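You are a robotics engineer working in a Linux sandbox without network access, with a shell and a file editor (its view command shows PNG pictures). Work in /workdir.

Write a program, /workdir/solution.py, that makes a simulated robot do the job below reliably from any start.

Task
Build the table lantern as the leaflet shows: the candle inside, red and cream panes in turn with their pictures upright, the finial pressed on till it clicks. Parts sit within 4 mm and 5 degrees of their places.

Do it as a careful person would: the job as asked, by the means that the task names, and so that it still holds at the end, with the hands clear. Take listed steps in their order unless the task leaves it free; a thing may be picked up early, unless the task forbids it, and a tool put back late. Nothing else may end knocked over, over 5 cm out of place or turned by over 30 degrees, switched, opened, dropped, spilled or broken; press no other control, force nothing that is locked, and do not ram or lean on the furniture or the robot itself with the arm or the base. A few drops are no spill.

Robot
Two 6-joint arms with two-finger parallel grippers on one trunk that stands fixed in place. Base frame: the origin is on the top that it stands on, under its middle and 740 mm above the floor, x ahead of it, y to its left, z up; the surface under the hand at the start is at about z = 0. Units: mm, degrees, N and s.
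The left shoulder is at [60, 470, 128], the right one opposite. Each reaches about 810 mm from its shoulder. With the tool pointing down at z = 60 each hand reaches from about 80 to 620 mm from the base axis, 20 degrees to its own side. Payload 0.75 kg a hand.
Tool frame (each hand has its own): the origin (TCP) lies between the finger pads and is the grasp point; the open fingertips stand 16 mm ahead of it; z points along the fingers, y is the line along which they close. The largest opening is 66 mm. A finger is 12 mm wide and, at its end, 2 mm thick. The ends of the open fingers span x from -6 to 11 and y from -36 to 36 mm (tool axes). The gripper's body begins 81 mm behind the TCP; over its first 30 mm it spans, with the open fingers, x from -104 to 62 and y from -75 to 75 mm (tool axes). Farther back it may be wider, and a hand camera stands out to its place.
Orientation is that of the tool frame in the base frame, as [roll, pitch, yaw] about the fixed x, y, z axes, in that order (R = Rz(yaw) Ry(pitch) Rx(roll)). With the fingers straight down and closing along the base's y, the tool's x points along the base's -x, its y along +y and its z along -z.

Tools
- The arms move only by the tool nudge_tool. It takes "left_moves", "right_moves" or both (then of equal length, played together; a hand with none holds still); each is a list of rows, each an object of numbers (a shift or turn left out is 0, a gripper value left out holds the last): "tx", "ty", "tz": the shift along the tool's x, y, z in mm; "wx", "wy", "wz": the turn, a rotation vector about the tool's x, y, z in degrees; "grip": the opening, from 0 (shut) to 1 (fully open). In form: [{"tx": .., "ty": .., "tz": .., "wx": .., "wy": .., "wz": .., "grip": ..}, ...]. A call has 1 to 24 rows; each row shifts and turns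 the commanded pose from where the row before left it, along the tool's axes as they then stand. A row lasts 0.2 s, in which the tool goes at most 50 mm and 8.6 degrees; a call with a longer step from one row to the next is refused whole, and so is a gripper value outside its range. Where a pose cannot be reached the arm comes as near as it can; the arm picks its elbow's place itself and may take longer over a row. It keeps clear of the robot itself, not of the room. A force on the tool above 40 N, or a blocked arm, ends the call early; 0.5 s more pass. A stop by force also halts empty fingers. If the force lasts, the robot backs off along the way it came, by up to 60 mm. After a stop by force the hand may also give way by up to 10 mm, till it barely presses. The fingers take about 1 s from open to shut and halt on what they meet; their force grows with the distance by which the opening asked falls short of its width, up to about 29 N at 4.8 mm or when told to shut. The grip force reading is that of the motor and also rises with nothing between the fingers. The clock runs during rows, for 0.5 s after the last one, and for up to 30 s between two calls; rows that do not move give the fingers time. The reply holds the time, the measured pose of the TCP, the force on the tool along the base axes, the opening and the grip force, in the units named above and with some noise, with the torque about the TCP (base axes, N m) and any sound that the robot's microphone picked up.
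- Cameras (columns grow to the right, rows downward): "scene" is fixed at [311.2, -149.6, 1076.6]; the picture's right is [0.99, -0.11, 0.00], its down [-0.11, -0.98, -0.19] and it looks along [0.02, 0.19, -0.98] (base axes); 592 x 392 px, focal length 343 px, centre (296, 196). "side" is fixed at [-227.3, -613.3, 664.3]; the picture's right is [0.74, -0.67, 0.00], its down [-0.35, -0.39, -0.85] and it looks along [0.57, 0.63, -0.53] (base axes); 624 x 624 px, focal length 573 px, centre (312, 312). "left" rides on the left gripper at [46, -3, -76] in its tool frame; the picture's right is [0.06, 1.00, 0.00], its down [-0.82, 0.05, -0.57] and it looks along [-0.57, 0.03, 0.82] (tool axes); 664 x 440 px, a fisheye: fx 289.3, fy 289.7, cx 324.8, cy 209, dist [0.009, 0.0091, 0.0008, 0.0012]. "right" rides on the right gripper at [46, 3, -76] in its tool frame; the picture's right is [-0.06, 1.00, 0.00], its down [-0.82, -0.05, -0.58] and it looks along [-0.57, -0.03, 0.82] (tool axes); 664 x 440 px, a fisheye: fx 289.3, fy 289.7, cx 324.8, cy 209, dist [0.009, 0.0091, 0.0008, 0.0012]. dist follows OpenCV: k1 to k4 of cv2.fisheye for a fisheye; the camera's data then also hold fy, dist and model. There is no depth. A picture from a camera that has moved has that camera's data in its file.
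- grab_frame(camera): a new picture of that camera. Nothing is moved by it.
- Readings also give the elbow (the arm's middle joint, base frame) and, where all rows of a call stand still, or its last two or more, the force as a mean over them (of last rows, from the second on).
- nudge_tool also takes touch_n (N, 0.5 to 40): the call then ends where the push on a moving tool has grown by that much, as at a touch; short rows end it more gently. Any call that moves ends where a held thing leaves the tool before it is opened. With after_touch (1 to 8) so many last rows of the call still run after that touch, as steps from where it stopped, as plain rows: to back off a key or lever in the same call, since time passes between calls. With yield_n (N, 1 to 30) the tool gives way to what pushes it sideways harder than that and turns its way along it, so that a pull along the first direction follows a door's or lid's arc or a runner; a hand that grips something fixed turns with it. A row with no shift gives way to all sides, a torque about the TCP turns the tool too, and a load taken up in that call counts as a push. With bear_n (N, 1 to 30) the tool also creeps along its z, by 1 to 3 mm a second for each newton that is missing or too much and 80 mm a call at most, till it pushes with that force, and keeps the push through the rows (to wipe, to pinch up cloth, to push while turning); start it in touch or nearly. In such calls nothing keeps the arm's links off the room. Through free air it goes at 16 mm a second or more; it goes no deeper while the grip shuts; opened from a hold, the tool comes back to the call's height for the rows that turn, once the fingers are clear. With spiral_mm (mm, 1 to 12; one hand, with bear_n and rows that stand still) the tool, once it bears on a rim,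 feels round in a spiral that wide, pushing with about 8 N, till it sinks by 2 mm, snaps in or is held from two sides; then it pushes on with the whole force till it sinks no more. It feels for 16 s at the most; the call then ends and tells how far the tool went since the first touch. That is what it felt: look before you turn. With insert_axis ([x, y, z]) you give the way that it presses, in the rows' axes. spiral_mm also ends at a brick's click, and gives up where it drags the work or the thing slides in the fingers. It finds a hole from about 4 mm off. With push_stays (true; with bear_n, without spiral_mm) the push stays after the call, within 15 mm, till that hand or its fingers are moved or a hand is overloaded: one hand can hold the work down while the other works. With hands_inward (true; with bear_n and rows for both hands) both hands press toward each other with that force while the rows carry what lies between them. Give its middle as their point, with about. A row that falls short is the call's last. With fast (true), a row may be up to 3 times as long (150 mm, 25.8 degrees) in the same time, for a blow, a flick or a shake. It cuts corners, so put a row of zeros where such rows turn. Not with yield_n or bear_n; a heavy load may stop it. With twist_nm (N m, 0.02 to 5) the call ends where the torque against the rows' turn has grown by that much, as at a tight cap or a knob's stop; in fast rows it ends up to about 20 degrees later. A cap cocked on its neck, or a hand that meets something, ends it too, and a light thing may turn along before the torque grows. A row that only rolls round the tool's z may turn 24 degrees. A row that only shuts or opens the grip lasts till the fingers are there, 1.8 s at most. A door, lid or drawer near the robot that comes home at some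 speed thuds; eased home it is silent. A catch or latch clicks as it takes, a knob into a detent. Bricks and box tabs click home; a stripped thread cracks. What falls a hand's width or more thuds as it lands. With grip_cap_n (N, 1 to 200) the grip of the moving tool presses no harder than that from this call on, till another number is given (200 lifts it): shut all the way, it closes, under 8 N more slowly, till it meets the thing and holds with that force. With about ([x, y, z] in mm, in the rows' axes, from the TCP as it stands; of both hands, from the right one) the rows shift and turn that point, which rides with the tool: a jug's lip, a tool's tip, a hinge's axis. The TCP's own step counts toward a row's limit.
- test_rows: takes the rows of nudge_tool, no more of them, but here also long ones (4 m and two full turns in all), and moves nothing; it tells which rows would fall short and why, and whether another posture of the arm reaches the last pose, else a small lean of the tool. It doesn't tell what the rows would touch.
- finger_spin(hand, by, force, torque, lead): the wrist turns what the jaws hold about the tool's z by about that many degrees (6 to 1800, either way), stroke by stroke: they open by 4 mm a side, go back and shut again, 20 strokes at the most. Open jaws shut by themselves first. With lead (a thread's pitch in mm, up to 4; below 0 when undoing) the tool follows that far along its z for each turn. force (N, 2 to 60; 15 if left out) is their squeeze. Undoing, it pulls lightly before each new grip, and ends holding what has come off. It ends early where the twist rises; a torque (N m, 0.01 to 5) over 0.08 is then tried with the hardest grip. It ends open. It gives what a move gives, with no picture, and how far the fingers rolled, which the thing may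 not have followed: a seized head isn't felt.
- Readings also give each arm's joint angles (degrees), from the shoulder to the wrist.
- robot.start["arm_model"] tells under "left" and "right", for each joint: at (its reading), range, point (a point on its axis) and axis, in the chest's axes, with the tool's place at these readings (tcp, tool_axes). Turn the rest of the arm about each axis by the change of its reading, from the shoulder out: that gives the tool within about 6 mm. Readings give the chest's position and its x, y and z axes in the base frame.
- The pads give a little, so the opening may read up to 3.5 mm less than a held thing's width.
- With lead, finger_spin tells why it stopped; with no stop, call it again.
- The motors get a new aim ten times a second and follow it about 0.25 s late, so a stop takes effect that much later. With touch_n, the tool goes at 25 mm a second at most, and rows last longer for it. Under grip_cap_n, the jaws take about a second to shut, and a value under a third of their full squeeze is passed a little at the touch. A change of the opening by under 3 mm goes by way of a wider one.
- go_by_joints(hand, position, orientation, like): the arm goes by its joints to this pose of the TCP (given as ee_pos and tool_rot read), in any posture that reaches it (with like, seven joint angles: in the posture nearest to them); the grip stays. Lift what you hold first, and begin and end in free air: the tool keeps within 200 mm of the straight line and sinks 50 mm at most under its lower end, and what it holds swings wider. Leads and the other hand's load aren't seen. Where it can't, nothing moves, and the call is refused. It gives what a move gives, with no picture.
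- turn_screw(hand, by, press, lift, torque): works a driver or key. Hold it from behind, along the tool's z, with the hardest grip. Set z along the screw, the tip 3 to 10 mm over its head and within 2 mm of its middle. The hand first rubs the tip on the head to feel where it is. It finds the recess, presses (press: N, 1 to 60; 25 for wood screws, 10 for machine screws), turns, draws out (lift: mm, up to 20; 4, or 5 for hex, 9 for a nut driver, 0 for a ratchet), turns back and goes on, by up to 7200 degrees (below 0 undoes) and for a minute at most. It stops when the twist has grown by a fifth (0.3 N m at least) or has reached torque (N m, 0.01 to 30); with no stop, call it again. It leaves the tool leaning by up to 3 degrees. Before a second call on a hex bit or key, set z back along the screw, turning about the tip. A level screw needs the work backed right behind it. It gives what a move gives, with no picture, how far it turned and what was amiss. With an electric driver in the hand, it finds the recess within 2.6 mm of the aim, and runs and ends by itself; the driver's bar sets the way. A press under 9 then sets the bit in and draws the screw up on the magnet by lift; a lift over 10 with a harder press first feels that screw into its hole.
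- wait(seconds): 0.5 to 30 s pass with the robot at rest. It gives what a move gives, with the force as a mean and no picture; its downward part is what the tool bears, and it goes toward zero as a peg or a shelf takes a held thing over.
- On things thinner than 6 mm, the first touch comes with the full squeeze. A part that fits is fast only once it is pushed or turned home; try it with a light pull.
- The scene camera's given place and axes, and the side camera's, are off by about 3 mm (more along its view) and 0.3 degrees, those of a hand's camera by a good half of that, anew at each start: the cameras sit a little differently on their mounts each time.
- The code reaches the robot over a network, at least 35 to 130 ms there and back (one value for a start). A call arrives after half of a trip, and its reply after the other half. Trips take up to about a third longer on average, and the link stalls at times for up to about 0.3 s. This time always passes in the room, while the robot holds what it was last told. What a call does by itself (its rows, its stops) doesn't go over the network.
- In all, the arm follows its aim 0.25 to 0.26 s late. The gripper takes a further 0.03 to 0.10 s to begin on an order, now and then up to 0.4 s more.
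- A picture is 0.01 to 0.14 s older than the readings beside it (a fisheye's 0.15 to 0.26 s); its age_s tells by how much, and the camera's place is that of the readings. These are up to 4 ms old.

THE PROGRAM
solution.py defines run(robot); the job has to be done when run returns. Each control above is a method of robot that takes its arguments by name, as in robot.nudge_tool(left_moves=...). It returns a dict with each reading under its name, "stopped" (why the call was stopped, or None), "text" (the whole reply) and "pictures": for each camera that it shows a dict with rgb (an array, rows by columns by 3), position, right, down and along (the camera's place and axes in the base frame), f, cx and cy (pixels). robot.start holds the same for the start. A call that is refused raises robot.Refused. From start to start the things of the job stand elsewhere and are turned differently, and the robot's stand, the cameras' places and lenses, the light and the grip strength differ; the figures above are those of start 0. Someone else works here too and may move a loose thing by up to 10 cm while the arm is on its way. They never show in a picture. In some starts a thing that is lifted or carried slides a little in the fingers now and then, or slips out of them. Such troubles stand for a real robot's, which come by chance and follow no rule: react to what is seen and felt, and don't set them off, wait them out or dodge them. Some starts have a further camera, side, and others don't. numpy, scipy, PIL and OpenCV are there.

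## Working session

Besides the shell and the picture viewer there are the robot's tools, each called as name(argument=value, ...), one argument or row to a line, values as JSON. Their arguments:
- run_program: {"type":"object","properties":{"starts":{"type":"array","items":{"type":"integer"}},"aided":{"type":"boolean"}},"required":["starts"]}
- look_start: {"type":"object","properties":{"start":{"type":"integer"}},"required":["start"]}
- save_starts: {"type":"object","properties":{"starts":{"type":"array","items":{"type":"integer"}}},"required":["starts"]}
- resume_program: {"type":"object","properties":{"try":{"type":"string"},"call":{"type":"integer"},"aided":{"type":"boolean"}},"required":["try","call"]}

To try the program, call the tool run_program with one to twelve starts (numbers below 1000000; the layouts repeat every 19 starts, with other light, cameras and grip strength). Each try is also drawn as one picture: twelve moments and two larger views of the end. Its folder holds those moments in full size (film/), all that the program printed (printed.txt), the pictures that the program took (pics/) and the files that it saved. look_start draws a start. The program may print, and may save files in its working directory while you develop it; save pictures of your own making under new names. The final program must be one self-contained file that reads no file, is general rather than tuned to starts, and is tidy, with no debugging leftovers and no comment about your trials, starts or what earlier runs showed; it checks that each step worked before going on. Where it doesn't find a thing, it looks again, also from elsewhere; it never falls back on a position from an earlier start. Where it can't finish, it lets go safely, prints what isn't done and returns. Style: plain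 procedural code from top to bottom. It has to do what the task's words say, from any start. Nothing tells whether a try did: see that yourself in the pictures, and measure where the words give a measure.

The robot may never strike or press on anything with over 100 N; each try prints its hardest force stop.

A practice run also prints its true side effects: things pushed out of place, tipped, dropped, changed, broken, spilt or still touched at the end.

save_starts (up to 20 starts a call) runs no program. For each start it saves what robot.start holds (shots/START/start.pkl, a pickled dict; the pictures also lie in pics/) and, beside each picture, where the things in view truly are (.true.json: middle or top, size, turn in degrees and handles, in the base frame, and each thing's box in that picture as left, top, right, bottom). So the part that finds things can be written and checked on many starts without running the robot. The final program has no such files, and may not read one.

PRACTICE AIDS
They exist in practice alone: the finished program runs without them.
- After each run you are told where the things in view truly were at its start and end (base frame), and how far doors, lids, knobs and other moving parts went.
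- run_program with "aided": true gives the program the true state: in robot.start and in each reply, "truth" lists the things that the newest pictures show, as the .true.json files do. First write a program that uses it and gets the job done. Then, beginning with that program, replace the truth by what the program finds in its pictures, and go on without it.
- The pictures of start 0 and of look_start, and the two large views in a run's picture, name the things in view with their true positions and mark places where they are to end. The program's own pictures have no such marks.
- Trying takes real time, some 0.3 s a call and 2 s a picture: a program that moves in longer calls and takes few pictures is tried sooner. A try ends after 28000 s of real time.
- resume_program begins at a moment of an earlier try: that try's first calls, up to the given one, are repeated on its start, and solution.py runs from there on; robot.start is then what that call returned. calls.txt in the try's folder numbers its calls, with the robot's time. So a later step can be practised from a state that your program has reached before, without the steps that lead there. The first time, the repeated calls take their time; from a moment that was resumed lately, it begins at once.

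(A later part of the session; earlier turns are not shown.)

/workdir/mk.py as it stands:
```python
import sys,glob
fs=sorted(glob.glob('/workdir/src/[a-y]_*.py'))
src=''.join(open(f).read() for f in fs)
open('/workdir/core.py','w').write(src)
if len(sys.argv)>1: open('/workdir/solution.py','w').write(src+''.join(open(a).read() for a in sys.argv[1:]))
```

```bash
cd /workdir && sed -n 1712,2300p core.py
```

```text
# ---------------------------------------------------------------- taking parts and setting them down

def seat_turns(part):
    """A post's hole is in view only from outside the panes, or straight through the gap between them."""
    return POST_TURNS if part['kind'] == 'post' else part['turns']


def plan_carry(world, part, goal, lift, styles=('top',), more=(), end_turns=None):
    """The arm, the hold, and the part's turns at both ends that make for the easiest carry to a goal."""
    start, around = part_pose(world, part), surroundings(world, [part['name']], more)
    clearing, end_turns = 130 if part['frame'] == 'rack' else 50, end_turns or seat_turns(part)
    best = dict(cost=np.inf)
    for hold in [hold for hold in part['holds'] if hold['style'] in styles and (hold['tilt'] == 0 or lean_of(start) > 8)]:
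        turns = part['turns'] if lean_of(start) < 45 else np.add.outer((0, 180), hold['rolls']).ravel()
        for side in SIDES:
            cost, end = hold['cost'] + 2 * part['misses'].count(hold['style']), tipped(part, hold['tilt'])
            if cost < best['cost']:
                grasps = [turned(start, yaw) @ hold['grasp'] for yaw in turns]
                first, a = easiest(world, side, grasps, clearing, around, hold['open'], hold['slant'])
                cost += first
            if cost < best['cost']:
                ends = [flat(0, 0, 0, yaw + 180 * (hold['tilt'] == -90)) @ end for yaw in end_turns]
                second, b = easiest(world, side, [goal @ end @ hold['grasp'] for end in ends], lift, around)
                if cost + second < best['cost']:
                    best = dict(cost=cost + second, side=side, hold=hold, turn=turns[a], goal=goal, end=ends[b])
    return best


def find_standing(world, view, part):
    """Where a waiting part stands in a hand's picture, or None."""
    if part['kind'] == 'roof':
        return see(world, view, 'roof')
    if part['frame'] is None:
        see_tray(world, view)
        T = see_part(world, view, part, part['at'], (3, 3, 1.5), 0.7 if lean_of(part['at']) < 8 else 3.0)
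        T = None if T is None else resting(T)
    else:
        see(world, view, part['frame'])
        T = see_part(world, view, part, part_pose(world, part), (1.2, 1.2, 0.7), 0.8)
    if T is not None:
        part['at'] = inv(frame_pose(world, part['frame'])) @ T
    return T


def grip(world, part, plan):
    """Closes the fingers on a part, looking at it twice on the way down."""
    side, hold = plan['side'], plan['hold']
    grasp = flat(0, 0, 0, plan['turn']) @ hold['grasp']
    set_grip(world, side, hold['open'])
    T = part_pose(world, part)
    for go, height in ((travel, 70), (straight, 30)):
        go(world, side, backed(T @ grasp, height, hold['slant']))
        T = find_standing(world, hand_view(world, side), part)
        if T is None:
            part['found'] = False
            raise Trouble('the %s is not where it was' % part['name'])
    if room_for(surroundings(world, [part['name']]), apply(T @ grasp, finger_points(hold['open']))) < 1.5:
        raise Trouble('the fingers have no room at the %s' % part['name'])
    part['misses'].append(hold['style'])
    straight(world, side, backed(T @ grasp, 10, hold['slant']))
    settle(world, side, T @ grasp, 1.0, tries=3)
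    if (tool_pose(world, side) - T @ grasp)[2, 3] < 3.5:
        set_grip(world, side, 0)
    if abs(world[side]['opening'] - hold['width']) > 2.5:
        set_grip(world, side, hold['open'])
        rise(world, side, 40, slant=hold['slant'])
        raise Trouble('the fingers did not close on the %s as they should' % part['name'])
    T = turned(T, plan['turn'])
    at = inv(tool_pose(world, side)) @ T
    part.update(home=(part['frame'], inv(frame_pose(world, part['frame'])) @ T), frame=side, at=at, grasped=at, hold=hold, misses=[])
    world['known'].discard(part['name'])


def lift_off(world, part):
    side, world['sounds'] = part['frame'], ''
    for stride in (6, 8):
        rise(world, side, 30, stride, part['hold']['slant'])
    see_held(world, hand_view(world, side), part, fresh=True)


def carry(world, part, T, stride, **how):
    straight(world, part['frame'], T @ inv(part['at']), stride, **how)


def line_up(world, part, T, tolerance):
    """Brings the foot of a held part to within the tolerance of where it is at T."""
    if norm((part_pose(world, part) - T)[:3, 3] * (1, 1, 0.3)) > tolerance:
        settle(world, part['frame'], T @ inv(part['at']), tolerance, part['at'][:3, 3])


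def let_go(world, part, frame, at):
    side = part['frame']
    set_grip(world, side, part['hold']['let go'])
    note_place(world, part, frame, at)
    rise(world, side, 36)


def set_down(world, part):
    """Puts a held part back where it was taken, or on the spot chosen for it."""
    side, (frame, at) = part['frame'], part['home']
    spot = frame_pose(world, frame) @ at
    travel(world, side, raised(spot, 40) @ inv(part['at']))
    see_held(world, hand_view(world, side), part)
    carry(world, part, raised(spot, 24), 8)
    line_up(world, part, raised(spot, 18), 1.0)
    for height in (5, -2):
        carry(world, part, raised(spot, height), 2.5, mover=go_on)
    let_go(world, part, frame, at)
    part['found'] = frame is not None


def free_hands(world, but=None):
    for part in [held_part(world, side) for side in SIDES]:
        if part and not (part is but and part['hold']['style'] == 'top'):
            set_down(world, part)


def off_line(points, a, b):
    """The distances of points from the lines from a to b."""
    run = b - a
    share = np.clip(((points - a) * run).sum(-1) / np.maximum((run * run).sum(-1), 1e-6), 0, 1)
    return norm(points - a - share[..., None] * run, axis=-1)


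def free_spots(world, part, plinth_goal):
    """Spots away from the plinth and its way, some way apart. Those near the part and in easy reach come first."""
    here, plinth = middle_of(world, part)[:2], thing_pose(world, 'plinth')[:2, 3]
    places = MAP_POINTS[48:240:8, 70:-70:8].reshape(-1, 2)
    bodies = work_bodies(world, [part['name']]) + tray_bodies(world) + wall_bodies(world)
    room = distances(stacked(bodies), np.c_[places, np.full(len(places), 6)])
    clear = off_line(places, plinth, plinth if plinth_goal is None else plinth_goal) > 190
    places = places[(room > 50) & clear & (norm(places, axis=1) > 160)]
    reach = np.min([norm(places - shoulder_of(world, side)[:2], axis=1) for side in SIDES], 0)
    chosen = []
    for place in places[np.argsort(norm(places - here, axis=1) + np.abs(reach - 340) / 2)]:
        if all(norm(place - earlier) > 50 for earlier in chosen):
            chosen.append(place)
    return [flat(*place, level_at(world, place)) for place in chosen[:16]]


def good_plan(plans):
    """The first of the plans that is easy, or else the easiest."""
    best = dict(cost=np.inf)
    for plan in plans:
        best = plan if plan['cost'] < best['cost'] else best
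        if best['cost'] < 3:
            break
    return best


def plans_to_lay(world, part, spots):
    """Plans to lay a lying part, its head away from an arm, on a spot where it can then be stood up."""
    for spot in spots:
        side = min(SIDES, key=lambda side: norm(shoulder_of(world, side) - spot[:3, 3]))
        for yaw in bearing_of(spot[:3, 3] - shoulder_of(world, side)) + np.array([0, -30, 30]):
            laid = (dict(part, at=turned(spot, yaw + a) @ flat(b, a) @ tipped(part, 90), misses=[])
                    for a in (-10, 10) for b in (-8, 8))
            if all(plan_carry(world, then, spot, 50, ('side',))['cost'] < 3 for then in laid):
                yield plan_carry(world, part, spot, 50, ('lying',), end_turns=[yaw])


def set_aside(world, part, plinth_goal=None):
    """Moves the candle or the finial to a free spot; if it lies, stands it up, or lays it where that can be done."""
    spots = free_spots(world, part, plinth_goal)
    plan = good_plan(plan_carry(world, part, spot, 50, ('top', 'ball', 'side')) for spot in spots)
    if plan['cost'] > 6:
        plan = good_plan([plan, good_plan(islice(plans_to_lay(world, part, spots), 4))])
    if plan['cost'] == np.inf:
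        part['found'] = False
        raise Trouble('neither arm can move the %s' % part['name'])
    grip(world, part, plan)
    part['home'] = None, plan['goal'] @ plan['end']
    lift_off(world, part)
    set_down(world, part)
    locate(world, part['name'])


# ---------------------------------------------------------------- mounting parts

WALL_TOP = DECK - PEG + POST_HEIGHT
PECKS = np.r_[np.zeros((3, 3)), ring(0.8, 0, 4), np.zeros((1, 3)), ring(1.6, 0, 6, 15)]


def base_of(part):
    return 'roof' if part['kind'] == 'finial' else 'plinth'


def outside_of(part, seat):
    """A post comes down outside the panes and then goes in between them."""
    return pose(16.0 * (part['kind'] == 'post') * seat[:3, 3] * (1, 1, 0) / HOLE_RING) @ seat


def approach_height(part, seat):
    """How far over its seat a part is clear of all that is built."""
    return (WALL_TOP - seat[2, 3] if part['kind'] in ('pane', 'post') else part['depth']) + MARGIN + 4


def clicked(world):
    return 'snap' in world['sounds'] or 'click' in world['sounds']


def look_past(world, part):
    """Measures in one picture how a part lies in the hand and where the thing is that it goes onto."""
    view, frame = hand_view(world, part['frame']), base_of(part)
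    see_held(world, view, part)
    if part['kind'] == 'roof':
        return thing_pose(world, frame), view
    loosen(world, frame, 0.25, 0.12)
    return see_lantern(world, view) if frame == 'plinth' else see(world, view, frame), view


def sight_from(world, part, T):
    """How well the hand's camera, with the tool at T, would see past the part that it holds."""
    side, frame = part['frame'], base_of(part)
    view = dict(world[side]['lens'], T=T @ camera_mount(world, side), blocks=finger_bodies(T, part['hold']['width']))
    held = [(body, T @ part['at']) for body in part['bodies']]
    outline = lantern_outline(world) if frame == 'plinth' else roof_outline
    count = len(visible_edges(view, outline, thing_pose(world, frame), held + work_bodies(world, with_load(world, frame))))
    behind_foot = on_level(view, project(view, apply(T @ part['at'], ring(10, 0))), 0.0)
    dim = part['kind'] == 'post' and hidden(view['T'][:3, 3], behind_foot, work_bodies(world)).any()
    return min(count, 120) - 70 * dim


def stood_off(world, part, T):
    """A pose of the tool beside T from which the camera has a good view."""
    if part['kind'] == 'roof':
        return T
    side, level, around, best = part['frame'], flat(0, 0, 0, bearing_of(-T[:3, 0])), surroundings(world), (-np.inf, T)
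    for back, aside in [(back, aside) for back in (0, 45, 90, 135) for aside in (0, -55, 55, -110, 110)]:
        there = pose(apply(level, (-back, aside, 0))) @ T
        worth = sight_from(world, part, there) - 0.12 * np.hypot(back, aside)
        if worth > best[0]:
            worth -= 8 * stance_cost(world, side, there, 0, around)
        if worth > best[0] and moving_room(world, side, joints_at(world, side, there), around) > 10:
            best = worth, there
    return best[1]


def try_seat(world, part, aim):
    """Lowers a part from just above its seat. True if it went in; else it is lifted again."""
    depth = part['depth']
    carry(world, part, raised(aim, depth - 6), 2.5, mover=go_on)
    if (part_pose(world, part) - aim)[2, 3] < depth - 1.5:
        carry(world, part, raised(aim, depth - part['carried']), 3, mover=go_on)
        base = look_past(world, part)[0]
        miss = (inv(aim if base is None else base @ part['seat']) @ part_pose(world, part))[:3, 3]
        if (miss[2] < depth - 3.5 and norm(miss[:2]) < 4.5) or (part['kind'] == 'finial' and clicked(world)):
            return True
    carry(world, part, raised(aim, depth + 10), 5, learning=False)
    return False


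def lower_into(world, part):
    """Brings a held part into its seat, trying places close by if it catches on the rim."""
    frame, seat = base_of(part), part['seat']
    outside = outside_of(part, seat)
    high, low, hover = approach_height(part, seat), part['depth'] + 16, part['depth'] + 6
    travel(world, part['frame'], stood_off(world, part, raised(thing_pose(world, frame) @ outside, high) @ inv(part['at'])))
    base, view = look_past(world, part)
    if base is None:
        loosen(world, frame, 7, 4)
        base = see(world, view, frame)
    if base is None:
        locate(world, frame)
        raise Trouble('the %s was not where it had been' % frame)
    carry(world, part, raised(base @ outside, high), 25)
    line_up(world, part, raised(base @ outside, high - 6), 3.0)
    if high > low + 20:
        carry(world, part, raised(base @ outside, low), 12)
        base = look_past(world, part)[0]
        if base is not None:
            line_up(world, part, raised(base @ outside, low - 6), 1.0)
            carry(world, part, raised(base @ seat, low - 2), 4)
    for _ in range(2 if part['kind'] == 'post' else 4):
        peck = seat @ pose(part['play'] * PECKS[part['tries'] % len(PECKS)])
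        if base is not None:
            line_up(world, part, raised(base @ peck, hover), 1.0)
            base = look_past(world, part)[0]
        if base is None:
            break
        line_up(world, part, raised(base @ peck, hover), 0.4 * part['play'])
        part['tries'] += 1
        if try_seat(world, part, base @ peck):
            return
    carry(world, part, raised(thing_pose(world, frame) @ outside, low), 4)
    raise Trouble('the %s does not go into its place' % part['name'])


def press_home(world, side):
    """Presses the finial down, a little at a time, till it clicks."""
    for _ in range(7):
        path = line_path(world, side, [raised(tool_pose(world, side), -2.5)], 1.5)
        if clicked(world) or path is None or not go_on(world, side, path):
            return


def seat_miss(world, view, part):
    """How far a hand's picture shows a part to be from its seat, or None if it does not show it there."""
    if part['kind'] == 'roof':
        T, seat = see(world, view, 'roof'), thing_pose(world, 'plinth') @ part['seat']
    else:
        base = see(world, view, part['frame'])
        base = thing_pose(world, part['frame']) if base is None else base
        seat = base @ part['seat']
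        T = see_part(world, view, part, seat, (0.8, 0.8, 3), 1.5)
        if T is not None:
            part['at'] = inv(base) @ T
    return None if T is None else motion(inv(seat) @ T)


def sits_well(miss):
    return miss is not None and norm(miss[:3]) < 3.5 and norm(miss[3:]) < 4.5


def check_seat(world, part, side):
    """Looks at a part that has been put in place, and again from elsewhere if it seems amiss."""
    miss = seat_miss(world, hand_view(world, side), part)
    for side, swing in ((side, 0), (side, 50), (side, -50), (other(side), 0)):
        if not sits_well(miss):
            view = look_at(world, side, middle_of(world, part), swing, 150)
            again = view and seat_miss(world, view, part)
            miss = miss if again is None else again
    part['seated'] = sits_well(miss) or (part['kind'] == 'finial' and clicked(world))
    part['found'] = part['seated'] or miss is not None


def find_again(world, part):
    """Looks for a lost part: in its seat or in the rack if it was last near there, else everywhere."""
    lost = part_pose(world, part)[:2, 3]
    side = nearest_free_side(world, lost)
    if part['seat'] is not None and norm((thing_pose(world, base_of(part)) @ part['seat'])[:2, 3] - lost) < 20:
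        note_place(world, part, base_of(part), part['seat'])
        look_at(world, side, middle_of(world, part))
        check_seat(world, part, side)
    elif part['home'][0] == 'rack':
        note_place(world, part, *part['home'])
        loosen(world, 'rack', 3, 1)
        views = (look_at(world, 'left', middle_of(world, part), swing, 190) for swing in (0, 50, -50))
        part['found'] = any(view and find_standing(world, view, part) is not None for view in views)
    if not part['found'] and part['name'] in ROUND_THINGS:
        locate(world, part['name'])
    if not part['found']:
        raise Trouble('the %s cannot be found' % part['name'])


def plan_mount(world, part, base, seat, more=()):
    """Plans the carry to a seat. A candle or finial that is hard to take as it lies is set aside first."""
    for moves_left in (2, 1, 0):
        plan = plan_carry(world, part, base @ outside_of(part, seat), approach_height(part, seat), more=more)
        if plan['cost'] < (4 if moves_left == 2 else np.inf) or part['frame'] is not None or not moves_left:
            break
        set_aside(world, part)
    if plan['cost'] == np.inf:
        raise Trouble('neither arm can carry the %s to its place' % part['name'])
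    return plan


def rehearse(world, part, plan):
    """Looks at the lantern from where the hand will be when the roof hides it."""
    for height in (part['depth'] + MARGIN + 4, part['depth'] + 6):
        travel(world, plan['side'], raised(thing_pose(world, 'plinth') @ part['seat'] @ plan['hold']['grasp'], height))
        if see(world, hand_view(world, plan['side']), 'plinth') is None:
            locate(world, 'plinth')
            raise Trouble('the plinth was not where it had been')


def mount(world, part, seat):
    """Puts one part into its seat on the plinth or the roof, and looks whether it sits there."""
    frame = base_of(part)
    free_hands(world, but=part)
    if not part['found']:
        find_again(world, part)
    if part['seated']:
        return
    if part['frame'] not in SIDES:
        plan = plan_mount(world, part, thing_pose(world, frame), seat)
        part['seat'] = seat @ plan['end']
        if part['kind'] == 'roof':
            rehearse(world, part, plan)
        grip(world, part, plan)
        lift_off(world, part)
    side, around = part['frame'], surroundings(world)
    if not (part['kind'] == 'finial' and clicked(world)):
        seats = [turned(seat, yaw) for yaw in seat_turns(part)]
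        seats = seats if part['seat'] is None else [part['seat']] + seats
        poses = [thing_pose(world, frame) @ outside_of(part, T) @ inv(part['at']) for T in seats]
        costs = [stance_cost(world, side, T, approach_height(part, seat), around) for T in poses]
        part['seat'] = seats[0 if costs[0] < min(costs) + 1 else np.argmin(costs)]
        lower_into(world, part)
    if part['kind'] == 'finial':
        press_home(world, side)
    let_go(world, part, frame, part['seat'])
    check_seat(world, part, side)
    if not part['seated']:
        raise Trouble('the %s does not sit in its place' % part['name'])


def fasten_finial(world):
    """If the finial sits on its pin but has not clicked, presses it again with the fingertips on its shoulder."""
    finial = part_named(world, 'finial')
    if clicked(world):
        return
    plan = plan_carry(world, finial, part_pose(world, finial), 30, ('ball',))
    if plan['cost'] < np.inf:
        finial['found'] = True
        grip(world, finial, plan)
        press_home(world, plan['side'])
        let_go(world, finial, 'roof', finial['seat'])
    if not clicked(world):
        raise Trouble('the finial does not click')


# ---------------------------------------------------------------- making room

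LANTERN_BODY = solid(column(FLANGE_RADIUS, 0, 140, 12))


def reach_excess(world, places, left, right, trunk):
    """By how much places of the plinth are too far from either shoulder or too near the trunk."""
    away = [norm(places - shoulder_of(world, side)[:2], axis=-1) for side in SIDES]
    return np.maximum(np.maximum(away[0] - left, away[1] - right), trunk - norm(places, axis=-1))


def plinth_within(world, left, right, trunk):
    plinth = thing_pose(world, 'plinth')
    return reach_excess(world, plinth[:2, 3], left, right, trunk) <= 0 and lean_of(plinth) < 1


def building_place(world):
    """The nearest place for the plinth at which both arms can work all around it."""
    here, places = thing_pose(world, 'plinth')[:2, 3], MAP_POINTS[::2, ::2].reshape(-1, 2)
    places = places[norm(places - here, axis=1) < 260]
    rims = distances(stacked(tray_bodies(world) + wall_bodies(world)), np.c_[places, np.full(len(places), 6)])
    cost = norm(places - here, axis=1) + 8 * np.maximum(reach_excess(world, places, 484, 558, 195), 0) \
        + 20 * np.maximum(FLANGE_RADIUS + 10 - rims, 0)
    for name in ('candle', 'finial'):
        cost += 60 * (off_line(middle_of(world, part_named(world, name))[:2], here, places) < FLANGE_RADIUS + 28)
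    return places[cost.argmin()]


def drag_plinth(world, place):
    """Pinches the plinth between its well and a flat side, and slides it to the place.
    The soft arm has to be aimed farther and farther beyond the place till the plinth follows."""
    plinth, around = thing_pose(world, 'plinth'), surroundings(world)
    pull = np.r_[place - plinth[:2, 3], 0]
    face = wrap(bearing_of(pull) - yaw_of(plinth) - 30, 60)
    face = bearing_of(pull) - yaw_of(plinth) - face
    options = []
    for side in SIDES:
        for turn, yaw, pitch in [(turn, yaw, pitch) for turn in (0, 180) for yaw in (-90, 90) for pitch in (0, 10, 20)]:
            grasp = flat(0, 0, 0, face + turn) @ grip_pose((45.5, 0, 30), yaw, pitch)
            cost = sum(stance_cost(world, side, pose(share * pull) @ plinth @ grasp, 50, around) for share in (0, 1))
            options.append((cost + pitch / 40 + turn / 360, side, grasp))
    cost, side, grasp = min(options, key=lambda option: option[0])
    if cost == np.inf:
        raise Trouble('neither arm can draw the plinth near')
    set_grip(world, side, 66)
    travel(world, side, raised(plinth @ grasp, 70))
    plinth = see(world, hand_view(world, side), 'plinth')
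    if plinth is not None:
        straight(world, side, raised(plinth @ grasp, 30))
        settle(world, side, raised(plinth @ grasp, 22), 1.2, tries=3)
    if plinth is None or see(world, hand_view(world, side), 'plinth') is None:
        rise(world, side, 50)
        locate(world, 'plinth')
        raise Trouble('the plinth was not where it had been')
    straight(world, side, plinth @ grasp, 4, mover=go_on)
    set_grip(world, side, 0)
    start = tool_pose(world, side)
    for share in (0.5, 0.8, 1, 1, 1, 1) if abs(world[side]['opening'] - 51) < 4 else ():
        path = line_path(world, side, [pose(share * pull) @ start], 4)
        if path is None or not (drive(world, side, path, False) if share == 0.5 else go_on(world, side, path)):
            break
        if (tool_pose(world, side) - start)[:3, 3] @ pull / norm(pull) > norm(pull) - 6:
            break
    drive(world, side, [world[side]['q']], False)
    set_thing(world, 'plinth', flat(*(plinth + tool_pose(world, side) - start)[:2, 3], 0, yaw_of(plinth)), 5, 4)
    set_grip(world, side, 66)
    rise(world, side, 50)
    if see(world, look_at(world, side, apply(thing_pose(world, 'plinth'), (0, 0, DECK))), 'plinth') is None:
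        locate(world, 'plinth')


def make_room(world):
    """Draws the plinth within reach, moving the candle or the finial first if it is in the way."""
    free_hands(world)
    small = [part_named(world, name) for name in ('candle', 'finial')]
    for part in small:
        if not part['found']:
            locate(world, part['name'])
    if not plinth_within(world, 492, 568, 182) and world['drags left']:
        world['drags left'] -= 1
        here, place = thing_pose(world, 'plinth')[:2, 3], building_place(world)
        for part in small:
            if off_line(middle_of(world, part)[:2], here, place) < FLANGE_RADIUS + 28:
                set_aside(world, part, place)
        drag_plinth(world, place)
    if not plinth_within(world, 496, 580, 170) and world['drags left']:
        raise Trouble('the plinth is not within easy reach')


def ready_finial(world):
    """Makes sure that the finial can still be taken once the lantern's walls are up."""
    free_hands(world)
    locate(world, 'finial')
    plinth = thing_pose(world, 'plinth')
    plan_mount(world, part_named(world, 'finial'), plinth @ ROOF_SEAT, FINIAL_SEAT, [(LANTERN_BODY, plinth)])


# ---------------------------------------------------------------- the job

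def persist(step, world, *arguments, tries=8):
    for left in reversed(range(tries)):
        try:
            return step(world, *arguments)
        except Trouble as trouble:
            if not left:
                raise
            print('Trying again: %s.' % trouble)


def mount_candle(world):
    """The plinth can be drawn near only while its well is empty."""
    candle = part_named(world, 'candle')
    if not plinth_within(world, 498, 584, 168) and candle['frame'] != 'plinth':
        make_room(world)
    mount(world, candle, CANDLE_SEAT)


def build_order(world):
    """The parts after the candle with their seats, in the leaflet's order; within a step the far seats come first."""
    def far_first(seats):
        return sorted(seats, key=lambda seat: -norm((thing_pose(world, 'plinth') @ seat)[:3, 3] - shoulder_of(world, 'left')))

    def near_first(parts):
        return sorted(parts, key=lambda part: part['at'][1, 3])

    panes = [part for part in world['parts'] if part['kind'] == 'pane']
    return [*zip(near_first([pane for pane in panes if pane['red']]), far_first(PANE_SEATS[::2])),
            *zip(near_first([pane for pane in panes if not pane['red']]), far_first(PANE_SEATS[1::2])),
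            *zip(near_first([part for part in world['parts'] if part['kind'] == 'post']), far_first(POST_SEATS)),
            (part_named(world, 'roof'), ROOF_SEAT), (part_named(world, 'finial'), FINIAL_SEAT)]


def withdraw(world, side):
    """Leaves a hand empty and clear of the work. What cannot be put back is let go where it is."""
    part = held_part(world, side)
    try:
        if part:
            persist(set_down, world, part, tries=1)
    except Trouble:
        if held_part(world, side):
            let_go(world, part, None, part_pose(world, part))
    persist(park, world, side, tries=3)


def run(robot):
    world = make_world(robot)
    try:
        persist(survey, world, tries=3)
        for step in (make_room, mount_candle, ready_finial):
            persist(step, world)
        for part, seat in build_order(world):
            persist(mount, world, part, seat)
        persist(fasten_finial, world, tries=3)
        print('The lantern is built.')
    except Trouble as trouble:
        left = [part['name'] for part in world['parts'] if not part['seated']] if world['parts'] else ['any part']
        print('Not done: %s. Not in place: %s.' % (trouble, ', '.join(left) or "the finial's click"))
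    for side in SIDES:
        try:
            withdraw(world, side)
        except Trouble as trouble:
            print('Not done: %s.' % trouble)
```

```bash
cd /workdir && ls exp && cat exp/drop.py && echo ------- && cat exp/fuss.py && echo ------- && cat exp/log.py && echo ---- && cat t18.py && echo ---- && cat off.py
```

```text
base.py
drop.py
e1.py
e2.py
e3.py
e4.py
fuss.py
log.py


# ---- practice only: fumble parts on purpose
def fumble(world, part, rng, tilt):
    side = part['frame']
    if tilt:
        straight(world, side, tool_pose(world, side) @ pose(turn=(rng.choice([-1, 1]) * rng.uniform(0, 25), -tilt, 0)), 12)
    set_grip(world, side, 66); set_grip(world, side, 0)
    rise(world, side, 10)
def run(robot):
    global lift_off
    world = make_world(robot)
    rng = np.random.default_rng(int(abs(robot.start['right_ee_pos'][0]) * 10))
    real, todo = lift_off, {'candle': 35, 'finial': 30}
    def lift_off(world, part):
        real(world, part)
        if part['name'] in todo:
            fumble(world, part, rng, todo.pop(part['name']))
    try:
        persist(survey, world, tries=3)
        for step in (make_room, mount_candle):
            persist(step, world)
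    except Trouble as t: print('Not done', t)
    try:
        try: set_aside(world, part_named(world, 'finial'))
        except Trouble as t: print('Trying again:', t)
        persist(ready_finial, world)
        print('The lantern: finial ready', part_pose(world, part_named(world, 'finial'))[:3, 2:])
    except Trouble as t: print('Not done', t)
    try:
        roof = part_named(world, 'roof')
        grip(world, roof, plan_mount(world, roof, thing_pose(world, 'plinth'), ROOF_SEAT)); lift_off(world, roof)
        home = thing_pose(world, 'roof'); inside = apply(inv(world['tray']), home[:3, 3])
        goal = apply(world['tray'], (inside[0] - 20, -rng.uniform(70, 125), 15))
        carry(world, roof, flat(*goal[:2], 60, yaw_of(part_pose(world, roof))), 12)
        carry(world, roof, flat(*goal, yaw_of(part_pose(world, roof))), 5)
        try: fumble(world, roof, rng, 0)
        except Trouble as t: print('Trying again:', t)
        def again(world):
            if not roof['found']: find_again(world, roof)
            print('The lantern: roof', motion(part_pose(world, roof)), lean_of(part_pose(world, roof)))
            grip(world, roof, plan_mount(world, roof, thing_pose(world, 'plinth'), ROOF_SEAT)); lift_off(world, roof)
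            print('The lantern: roof in hand', motion(inv(roof['grasped']) @ roof['at']))
        persist(again, world, tries=3)
        roof['home'] = None, home
    except Trouble as t: print('Not done', t)
    for side in SIDES: withdraw(world, side)
-------


# ---- practice only: whole job, with the finial fumbled at its last lift and left unpressed at first
def fumble(world, part, rng, tilt):
    side = part['frame']
    straight(world, side, tool_pose(world, side) @ pose(turn=(rng.choice([-1, 1]) * rng.uniform(8, 18), -tilt, 0)), 12, False)
    set_grip(world, side, 66); set_grip(world, side, 0)
    rise(world, side, 10)
_lift, _press, _todo = lift_off, press_home, {'drop': 1, 'press': 1}
def lift_off(world, part):
    _lift(world, part)
    rng = np.random.default_rng(int(abs(world['robot'].start['right_ee_pos'][0]) * 10))
    if part['name'] == 'finial' and part_named(world, 'roof')['seated'] and _todo.pop('drop', 0):
        part['carried'] = 7.5
        fumble(world, part, rng, 20)
def press_home(world, side):
    if not _todo.pop('press', 0):
        _press(world, side)
-------


# ---- development logging
import pickle, time, traceback
np.set_printoptions(precision=2, suppress=True, linewidth=200)
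LOG = []
_out = open('log.txt', 'w'); _print = print
def print(*a):
    _print(*a, file=_out, flush=True)
    if str(a[0]).startswith(('Not done', 'Traceback', 'The lantern')): _print(*a)
STATE = {}
def T_(): return '%6.1f' % STATE['w']['reply']['time']
def _wrap(name, after=None, before=None):
    inner = globals()[name]
    def outer(*a, **k):
        if before: before(*a, **k)
        r = inner(*a, **k)
        if after: after(r, *a, **k)
        return r
    globals()[name] = outer
def _keep(v, w, *a):
    LOG.append(dict(tag=v.get('side', 'scene'), time=w['reply']['time'], v={k: x for k, x in v.items() if k not in ('light', 'ridges', 'rgb', 'tints')},
                    jpg=cv2.imencode('.png', v['rgb'].astype(np.uint8))[1], fits=[], x=w['x'].copy(), truth=STATE.get('truth')))
    v['id'] = len(LOG) - 1
_wrap('make_world', lambda w, r: STATE.update(w=w))
_wrap('hand_view', _keep); _wrap('clear_scene_view', _keep)
def _oname(o): return next((n for n in ('plinth', 'rack', 'roof', 'pane', 'post', 'candle', 'finial') if globals()[n + '_outline'] is o), 'plinth')
def _fit(r, views, o, T, spread, bodies=(), search=True):
    v = views[0]
    LOG[v['id']]['fits'].append(dict(edges=visible_edges(v, o, r['T'], bodies)[:, :3].astype(np.float32), name=_oname(o), T0=T, spread=spread, bodies=bodies if not isinstance(bodies, list) else [(b.astype(np.float32), t.astype(np.float32)) for b, t in bodies], cam=v['T'].copy(), blocks=v['blocks'], r=dict(r)))
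    print('     fit', v['id'], _oname(o), '%.2f %d' % (r['share'], r['count']), gap(r['T'], T))
_wrap('fit', _fit)
def _reply(r, w, reply):
    if reply.get('stopped') or reply.get('heard'): print(T_(), '!!', reply.get('stopped'), '|', reply.get('heard'), [reply[s + '_contact_force'] for s in SIDES], [reply[s + '_width'] for s in SIDES])
_wrap('take_reply', _reply)
TRUE = {}
def _truth(reply):
    th = reply.get('truth')
    th = th.get('things', []) if isinstance(th, dict) else th or []
    for t in th:
        if t['name'] in ('lantern plinth', 'lantern roof', 'battery candle', 'brass finial'):
            old = TRUE.get(t['name'])
            held = any(p['frame'] in SIDES and p['kind'] in t['name'] for p in STATE['w']['parts'])
            if old is not None and not held and (norm(np.subtract(old['centre'], t['centre'])) > 1.5 or abs(wrap(old['yaw'] - t['yaw'])) > 1.5):
                print(T_(), 'TRUE move', t['name'], old['centre'], old['yaw'], '->', t['centre'], t['yaw'], t['tilt'])
            TRUE[t['name']] = t
    STATE['truth'] = th
def _where(w, part, seat):
    th = STATE.get('truth') or []
    if 'lantern plinth' not in TRUE: return
    c = apply(part_pose(w, part), (0, 0, 0.5 * part['skin'][:, 2].max()))
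    th = [t for t in th if part['kind'] in t['name']]
    if not th: return
    t = min(th, key=lambda t: norm(c - t['centre']))
    pl = TRUE['lantern plinth']; P = flat(*pl['centre'][:2], 0, pl['yaw'] + 60 * round(wrap(yaw_of(thing_pose(w, 'plinth')) - pl['yaw']) / 60))
    print('   TRUE', t['name'], 'off', apply(inv(P @ seat), t['centre'])[:2], 'foot', t['foot_top_z'][0], 'tilt', t['tilt'], 'yaw', round(wrap(t['yaw'] - yaw_of(P @ seat) + 90, 60), 1))
class _Robot:
    def __init__(s, r): s.r = r; s.start = r.start; s.Refused = r.Refused
    def __getattr__(s, n):
        def call(**k):
            reply = getattr(s.r, n)(**k)
            if n == 'grab_frame': _truth(reply)
            return reply
        return call
for _n in ('locate', 'confirm_large', 'confirm_small', 'drag_plinth'): _wrap(_n, before=lambda w, *a, _n=_n, **k: print(T_(), _n, *[x for x in a if not isinstance(x, (list, dict))]))
for _n in ('mount', 'set_aside'): _wrap(_n, before=lambda w, p, *a, _n=_n, **k: print(T_(), '==', _n, p['name']))
_wrap('mount', lambda r, w, p, s: _where(w, p, s))
_wrap('seat_miss', lambda r, w, v, p: print('   ', p['name'], 'sits off by', r))
_wrap('see_loose', lambda r, w, v, p, place: print('    loose', p['name'], None if r is None else (r[:3, 3], r[:3, 2])))
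_wrap('see_tray', lambda r, w, v: w['tray'] is None or print('    tray', motion(w['tray'])[[0, 1, 5]]))
_wrap('grip', before=lambda w, p, r: print(T_(), ' plan', p['name'], '%.2f' % r['cost'], *([r['side'], r['hold']['style'], r['hold']['cost'], round(lean_of(r['hold']['grasp'] @ np.diag([1, -1, -1, 1]))), r['hold']['tilt'], r['turn'], round(yaw_of(r['end']))] if 'side' in r else [])))
_wrap('go_round', lambda r, w, s, T: print(T_(), '  travel', s, T[:3, 3].round(), gap(tool_pose(w, s), T)[:3], w[s]['q'].round()))
_wrap('settle', lambda r, w, s, T, tol, point=(0, 0, 0), **k: print(T_(), '  settle', apply(tool_pose(w, s), point) - apply(T, point), gap(tool_pose(w, s), T)[3:]))
_wrap('go_on', lambda r, w, s, path: print(T_(), '  go_on', gap(tool_pose(w, s), tool_pose(w, s, path[-1])), w['reply'][s + '_contact_force']))
_wrap('try_seat', lambda r, w, p, aim: print(T_(), '  try ->', r), lambda w, p, aim: print(T_(), '  try from', motion(inv(aim) @ part_pose(w, p)), 'in hand', motion(inv(p['grasped']) @ p['at'])))
_wrap('set_grip', lambda r, w, s, o: print(T_(), '  grip', s, o, w[s]['opening']))
_wrap('survey', lambda r, w: print(T_(), 'survey', w['x'], [(p['name'], part_pose(w, p)[:3, 3]) for p in w['parts'] if p['kind'] != 'post'], w['tray'] if w['tray'] is None else motion(w['tray']), w['leaflet'] if w['leaflet'] is None else motion(w['leaflet'])))
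_run = run
def run(robot):
    try: _run(_Robot(robot))
    except Exception: print(traceback.format_exc())
    finally: pickle.dump(LOG, open('log.pkl', 'wb'))
----
import sys;sys.argv=['',1,0]
exec(open('t17.py').read())
rng=np.random.default_rng(3)
def g(w,p,plan): got.update(plan);raise Trouble('ok')
core.grip=g
for s in (4,0,1,9,12,15,17):
  w,L=scene(s,'finial');p=part_named(w,'finial');P=thing_pose(w,'plinth')
  A=stacked(work_bodies(w,['finial'])+tray_bodies(w)+wall_bodies(w));out=[]
  for k in range(5):
    if s==4 and k==0:
        set_thing(w,'plinth',flat(286,34,0,-64),1,1);set_thing(w,'roof',thing_pose(w,'plinth')@ROOF_SEAT,1,1);T=flat(238,-71,0,15.5)@tipped(p,90)
    else:
      while 1:
        b=rng.uniform(-200,10);T=flat(*P[:2,3],0,b)@flat(rng.uniform(88,108),0,0,90*rng.choice([-1,1])+rng.normal()*20)@flat(-19,0)@tipped(p,90)
        if 0<distances(A,apply(T,p['skin'])).min()<8 and level_at(w,T[:2,3])==0: break
    p['at']=T;p['found']=True
    r=plan_carry(w,p,flat(330,-290,5),50,('side','lying'))
    out.append('%s %s'%(T[:2,3].round(),'NONE' if r['cost']==np.inf else '%.1f/%s%.1f/%d'%(r['cost'],r['hold']['style'][0],r['hold']['cost'],r['turn'])))
  print(s,P[:2,3].round(),*out,sep=' | ',flush=True)
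----
from lay import *
import core
def fake(s,L=None,verbose=False):
    st=pickle.load(open(f'shots/{s}/start.pkl','rb'));L=L or layout(s)
    class R: start=st
    w=make_world(R);out=[];rows=[0]
    def drive(w,side,path,learning=True): w[side]['q']=np.array(path[-1]);rows[0]+=len(path)+2.5;return True
    def grip(w,side,o):
        if o==0:
            c=[(norm((part_pose(w,p)@flat(0,0,0,t)@h['grasp']-tool_pose(w,side))[:3,3]),h['width']) for p in w['parts'] for h in p['holds'] for t in(0,180)];d,o=min(c);o=o if d<5 else 52
        w[side]['opening']=o;rows[0]+=10
    def hv(w,side): rows[0]+=4;return dict(tool=tool_pose(w,side),side=side)
    core.press_home=lambda w,s:w.update(sounds='click');core.see_tray=lambda *a:None
    def loc(w,n,sc=None):
        p=part_named(w,n);p['found']=True
        if lean_of(p['at'])<30: p['at']=flat(*p['at'][:2,3],level_at(w,p['at'][:2,3]))
    core.locate=loc;core.drive=drive;core.go_on=drive;core.set_grip=grip;core.hand_view=hv
    core.see_lantern=lambda w,v:thing_pose(w,'plinth');core.see_held=lambda *a,**k:True;core.see=lambda w,v,n,y=0:thing_pose(w,n);core.see_part=lambda w,v,p,T,*a:T;core.fit=lambda v,o,T,*a:dict(T=T,score=1,share=1)
    core.print=lambda *a:None if 'off by' in str(a) else out.append(str(a))
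    if not hasattr(core,'pc'): core.pc=core.plan_carry;core.sa=core.set_aside
    def pc(w,p,*a,**k):
        r=core.pc(w,p,*a,**k);out.append('%s%.1f%s'%(p['name'][:2],r['cost'],'' if 'side' not in r else r['side'][0]+r['hold']['style'][0].replace('t','')+'%d'%round(lean_of(r['hold']['grasp']@np.diag([1,-1,-1,1])))));return r
    core.plan_carry=pc
    core.set_aside=lambda w,p,*k:(out.append('ASIDE'),core.sa(w,p,*k))
    for n in('plinth','rack','roof'): set_thing(w,n,L[n],1,1)
    w['tray']=L['rack']@flat(-17,-538);w['leaflet']=L['rack']@flat(160,-250)
    for k,at in enumerate(RACKED_PANES): add_part(w,'pane%d'%k,'pane','rack',at)['red']=k<3
    for k,at in enumerate(RACKED_POSTS): add_part(w,'post%d'%k,'post','rack',at)
    add_part(w,'roof','roof','roof',np.eye(4))
    for n in('candle','finial'): add_part(w,n,n,None,resting(L[n]))
    for side in SIDES: w[side]['calibrated']=True
    t=time.time()
    try:
        for side in SIDES: park(w,side)
        persist(make_room,w,tries=2);out.append('drag%s'%(thing_pose(w,'plinth')-L['plinth'])[:2,3].round())
        mount_candle(w);ready_finial(w)
        for part,seat in build_order(w): persist(mount,w,part,seat,tries=1)
        for side in SIDES: park(w,side)
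    except Trouble as e: out.append('FAIL %s'%e)
    print(s,' '.join(out),'cpu %.0f sim %.0f'%(time.time()-t,rows[0]*.2),flush=True)
if __name__=='__main__':
    for s in map(int,sys.argv[1:]): fake(s)
```

```bash
cd /workdir && python3 mk.py exp/log.py && (timeout 500 python3 off.py 0 1 2 3 > o1.txt 2>&1 & timeout 500 python3 off.py 4 5 6 9 > o2.txt 2>&1; wait; cat o1.txt o2.txt)
```

```text
0 drag[-112.   48.] ca0.0l10 fi0.2r10 pa0.5l20 pa0.6l20 pa0.7l20 pa0.3l20 pa0.4l20 pa0.1l20 po0.6l28 po0.8l28 po0.2l20 po0.2l20 po0.2l20 po0.3l20 ro0.0r10 fi0.2r10 cpu 28 sim 579
1 drag[-94.  29.] ca0.6r10 fi0.0r10 pa0.5l20 pa0.7l20 pa0.7l15 pa0.2l20 pa0.3l20 pa0.1l20 po0.6l28 po0.4l20 po0.2l20 po0.2l20 po0.2l20 po0.3l20 ro0.1r10 fi0.0r10 cpu 25 sim 587
2 ASIDE ca0.6r20 drag[-76.   3.] ca0.0l10 fi2.5r20 pa0.6l20 pa0.6l20 pa0.6l20 pa0.1l20 pa0.2l20 pa0.2l20 po0.7l28 po0.8l28 po0.2l20 po0.2l20 po0.3l20 po0.4l20 ro0.3r20 fi2.5r20 cpu 24 sim 614
3 drag[-54.  24.] ca0.1r10 fi2.1r20 pa0.5l20 pa0.8l20 pa1.2l20 pa0.3l20 pa0.4l20 pa0.3l20 po0.7l28 po0.8l28 po0.2l20 po0.7l20 po1.5l28 po2.1l28 ro0.1r10 fi2.0r20 cpu 43 sim 629
4 drag[-87.   7.] ca0.0l10 fi0.5r20 pa0.5l20 pa0.7l20 pa0.6l20 pa0.2l20 pa0.3l20 pa0.1l20 po0.5l28 po0.1l20 po0.2l20 po0.2l20 po0.2l20 po0.2l20 ro0.3r20 fi0.5r20 cpu 29 sim 574
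5 drag[-57.  44.] ca0.1r10 fi0.1r10 pa0.5l20 pa0.7l20 pa1.3l20 pa0.3l20 pa0.3l20 pa0.2l20 po0.7l28 po0.7l28 po0.2l20 po0.4l20 po0.9l20 po0.8l20 ro0.0r10 fi0.1r10 cpu 30 sim 613
6 drag[-7. 22.] ca0.1r10 fi0.5r10 pa0.6l20 pa0.9l20 pa1.3l20 pa0.2l20 pa0.4l20 pa0.2l20 po0.6l28 po0.5l20 po0.2l20 po0.4l20 po0.9l20 po0.8l20 ro0.0r10 fi0.5r10 cpu 30 sim 610
9 drag[-37.  48.] ca0.1r10 fiinf ASIDE fi1.8rb10 fi0.1r10 pa0.4l20 pa0.8l20 pa1.2l20 pa0.3l20 pa0.4l20 pa0.5l20 po0.6l28 po0.5l20 po0.3l20 po1.0l28 po2.2l28 po1.4l28 ro0.1r10 fi0.1r10 cpu 33 sim 654
```

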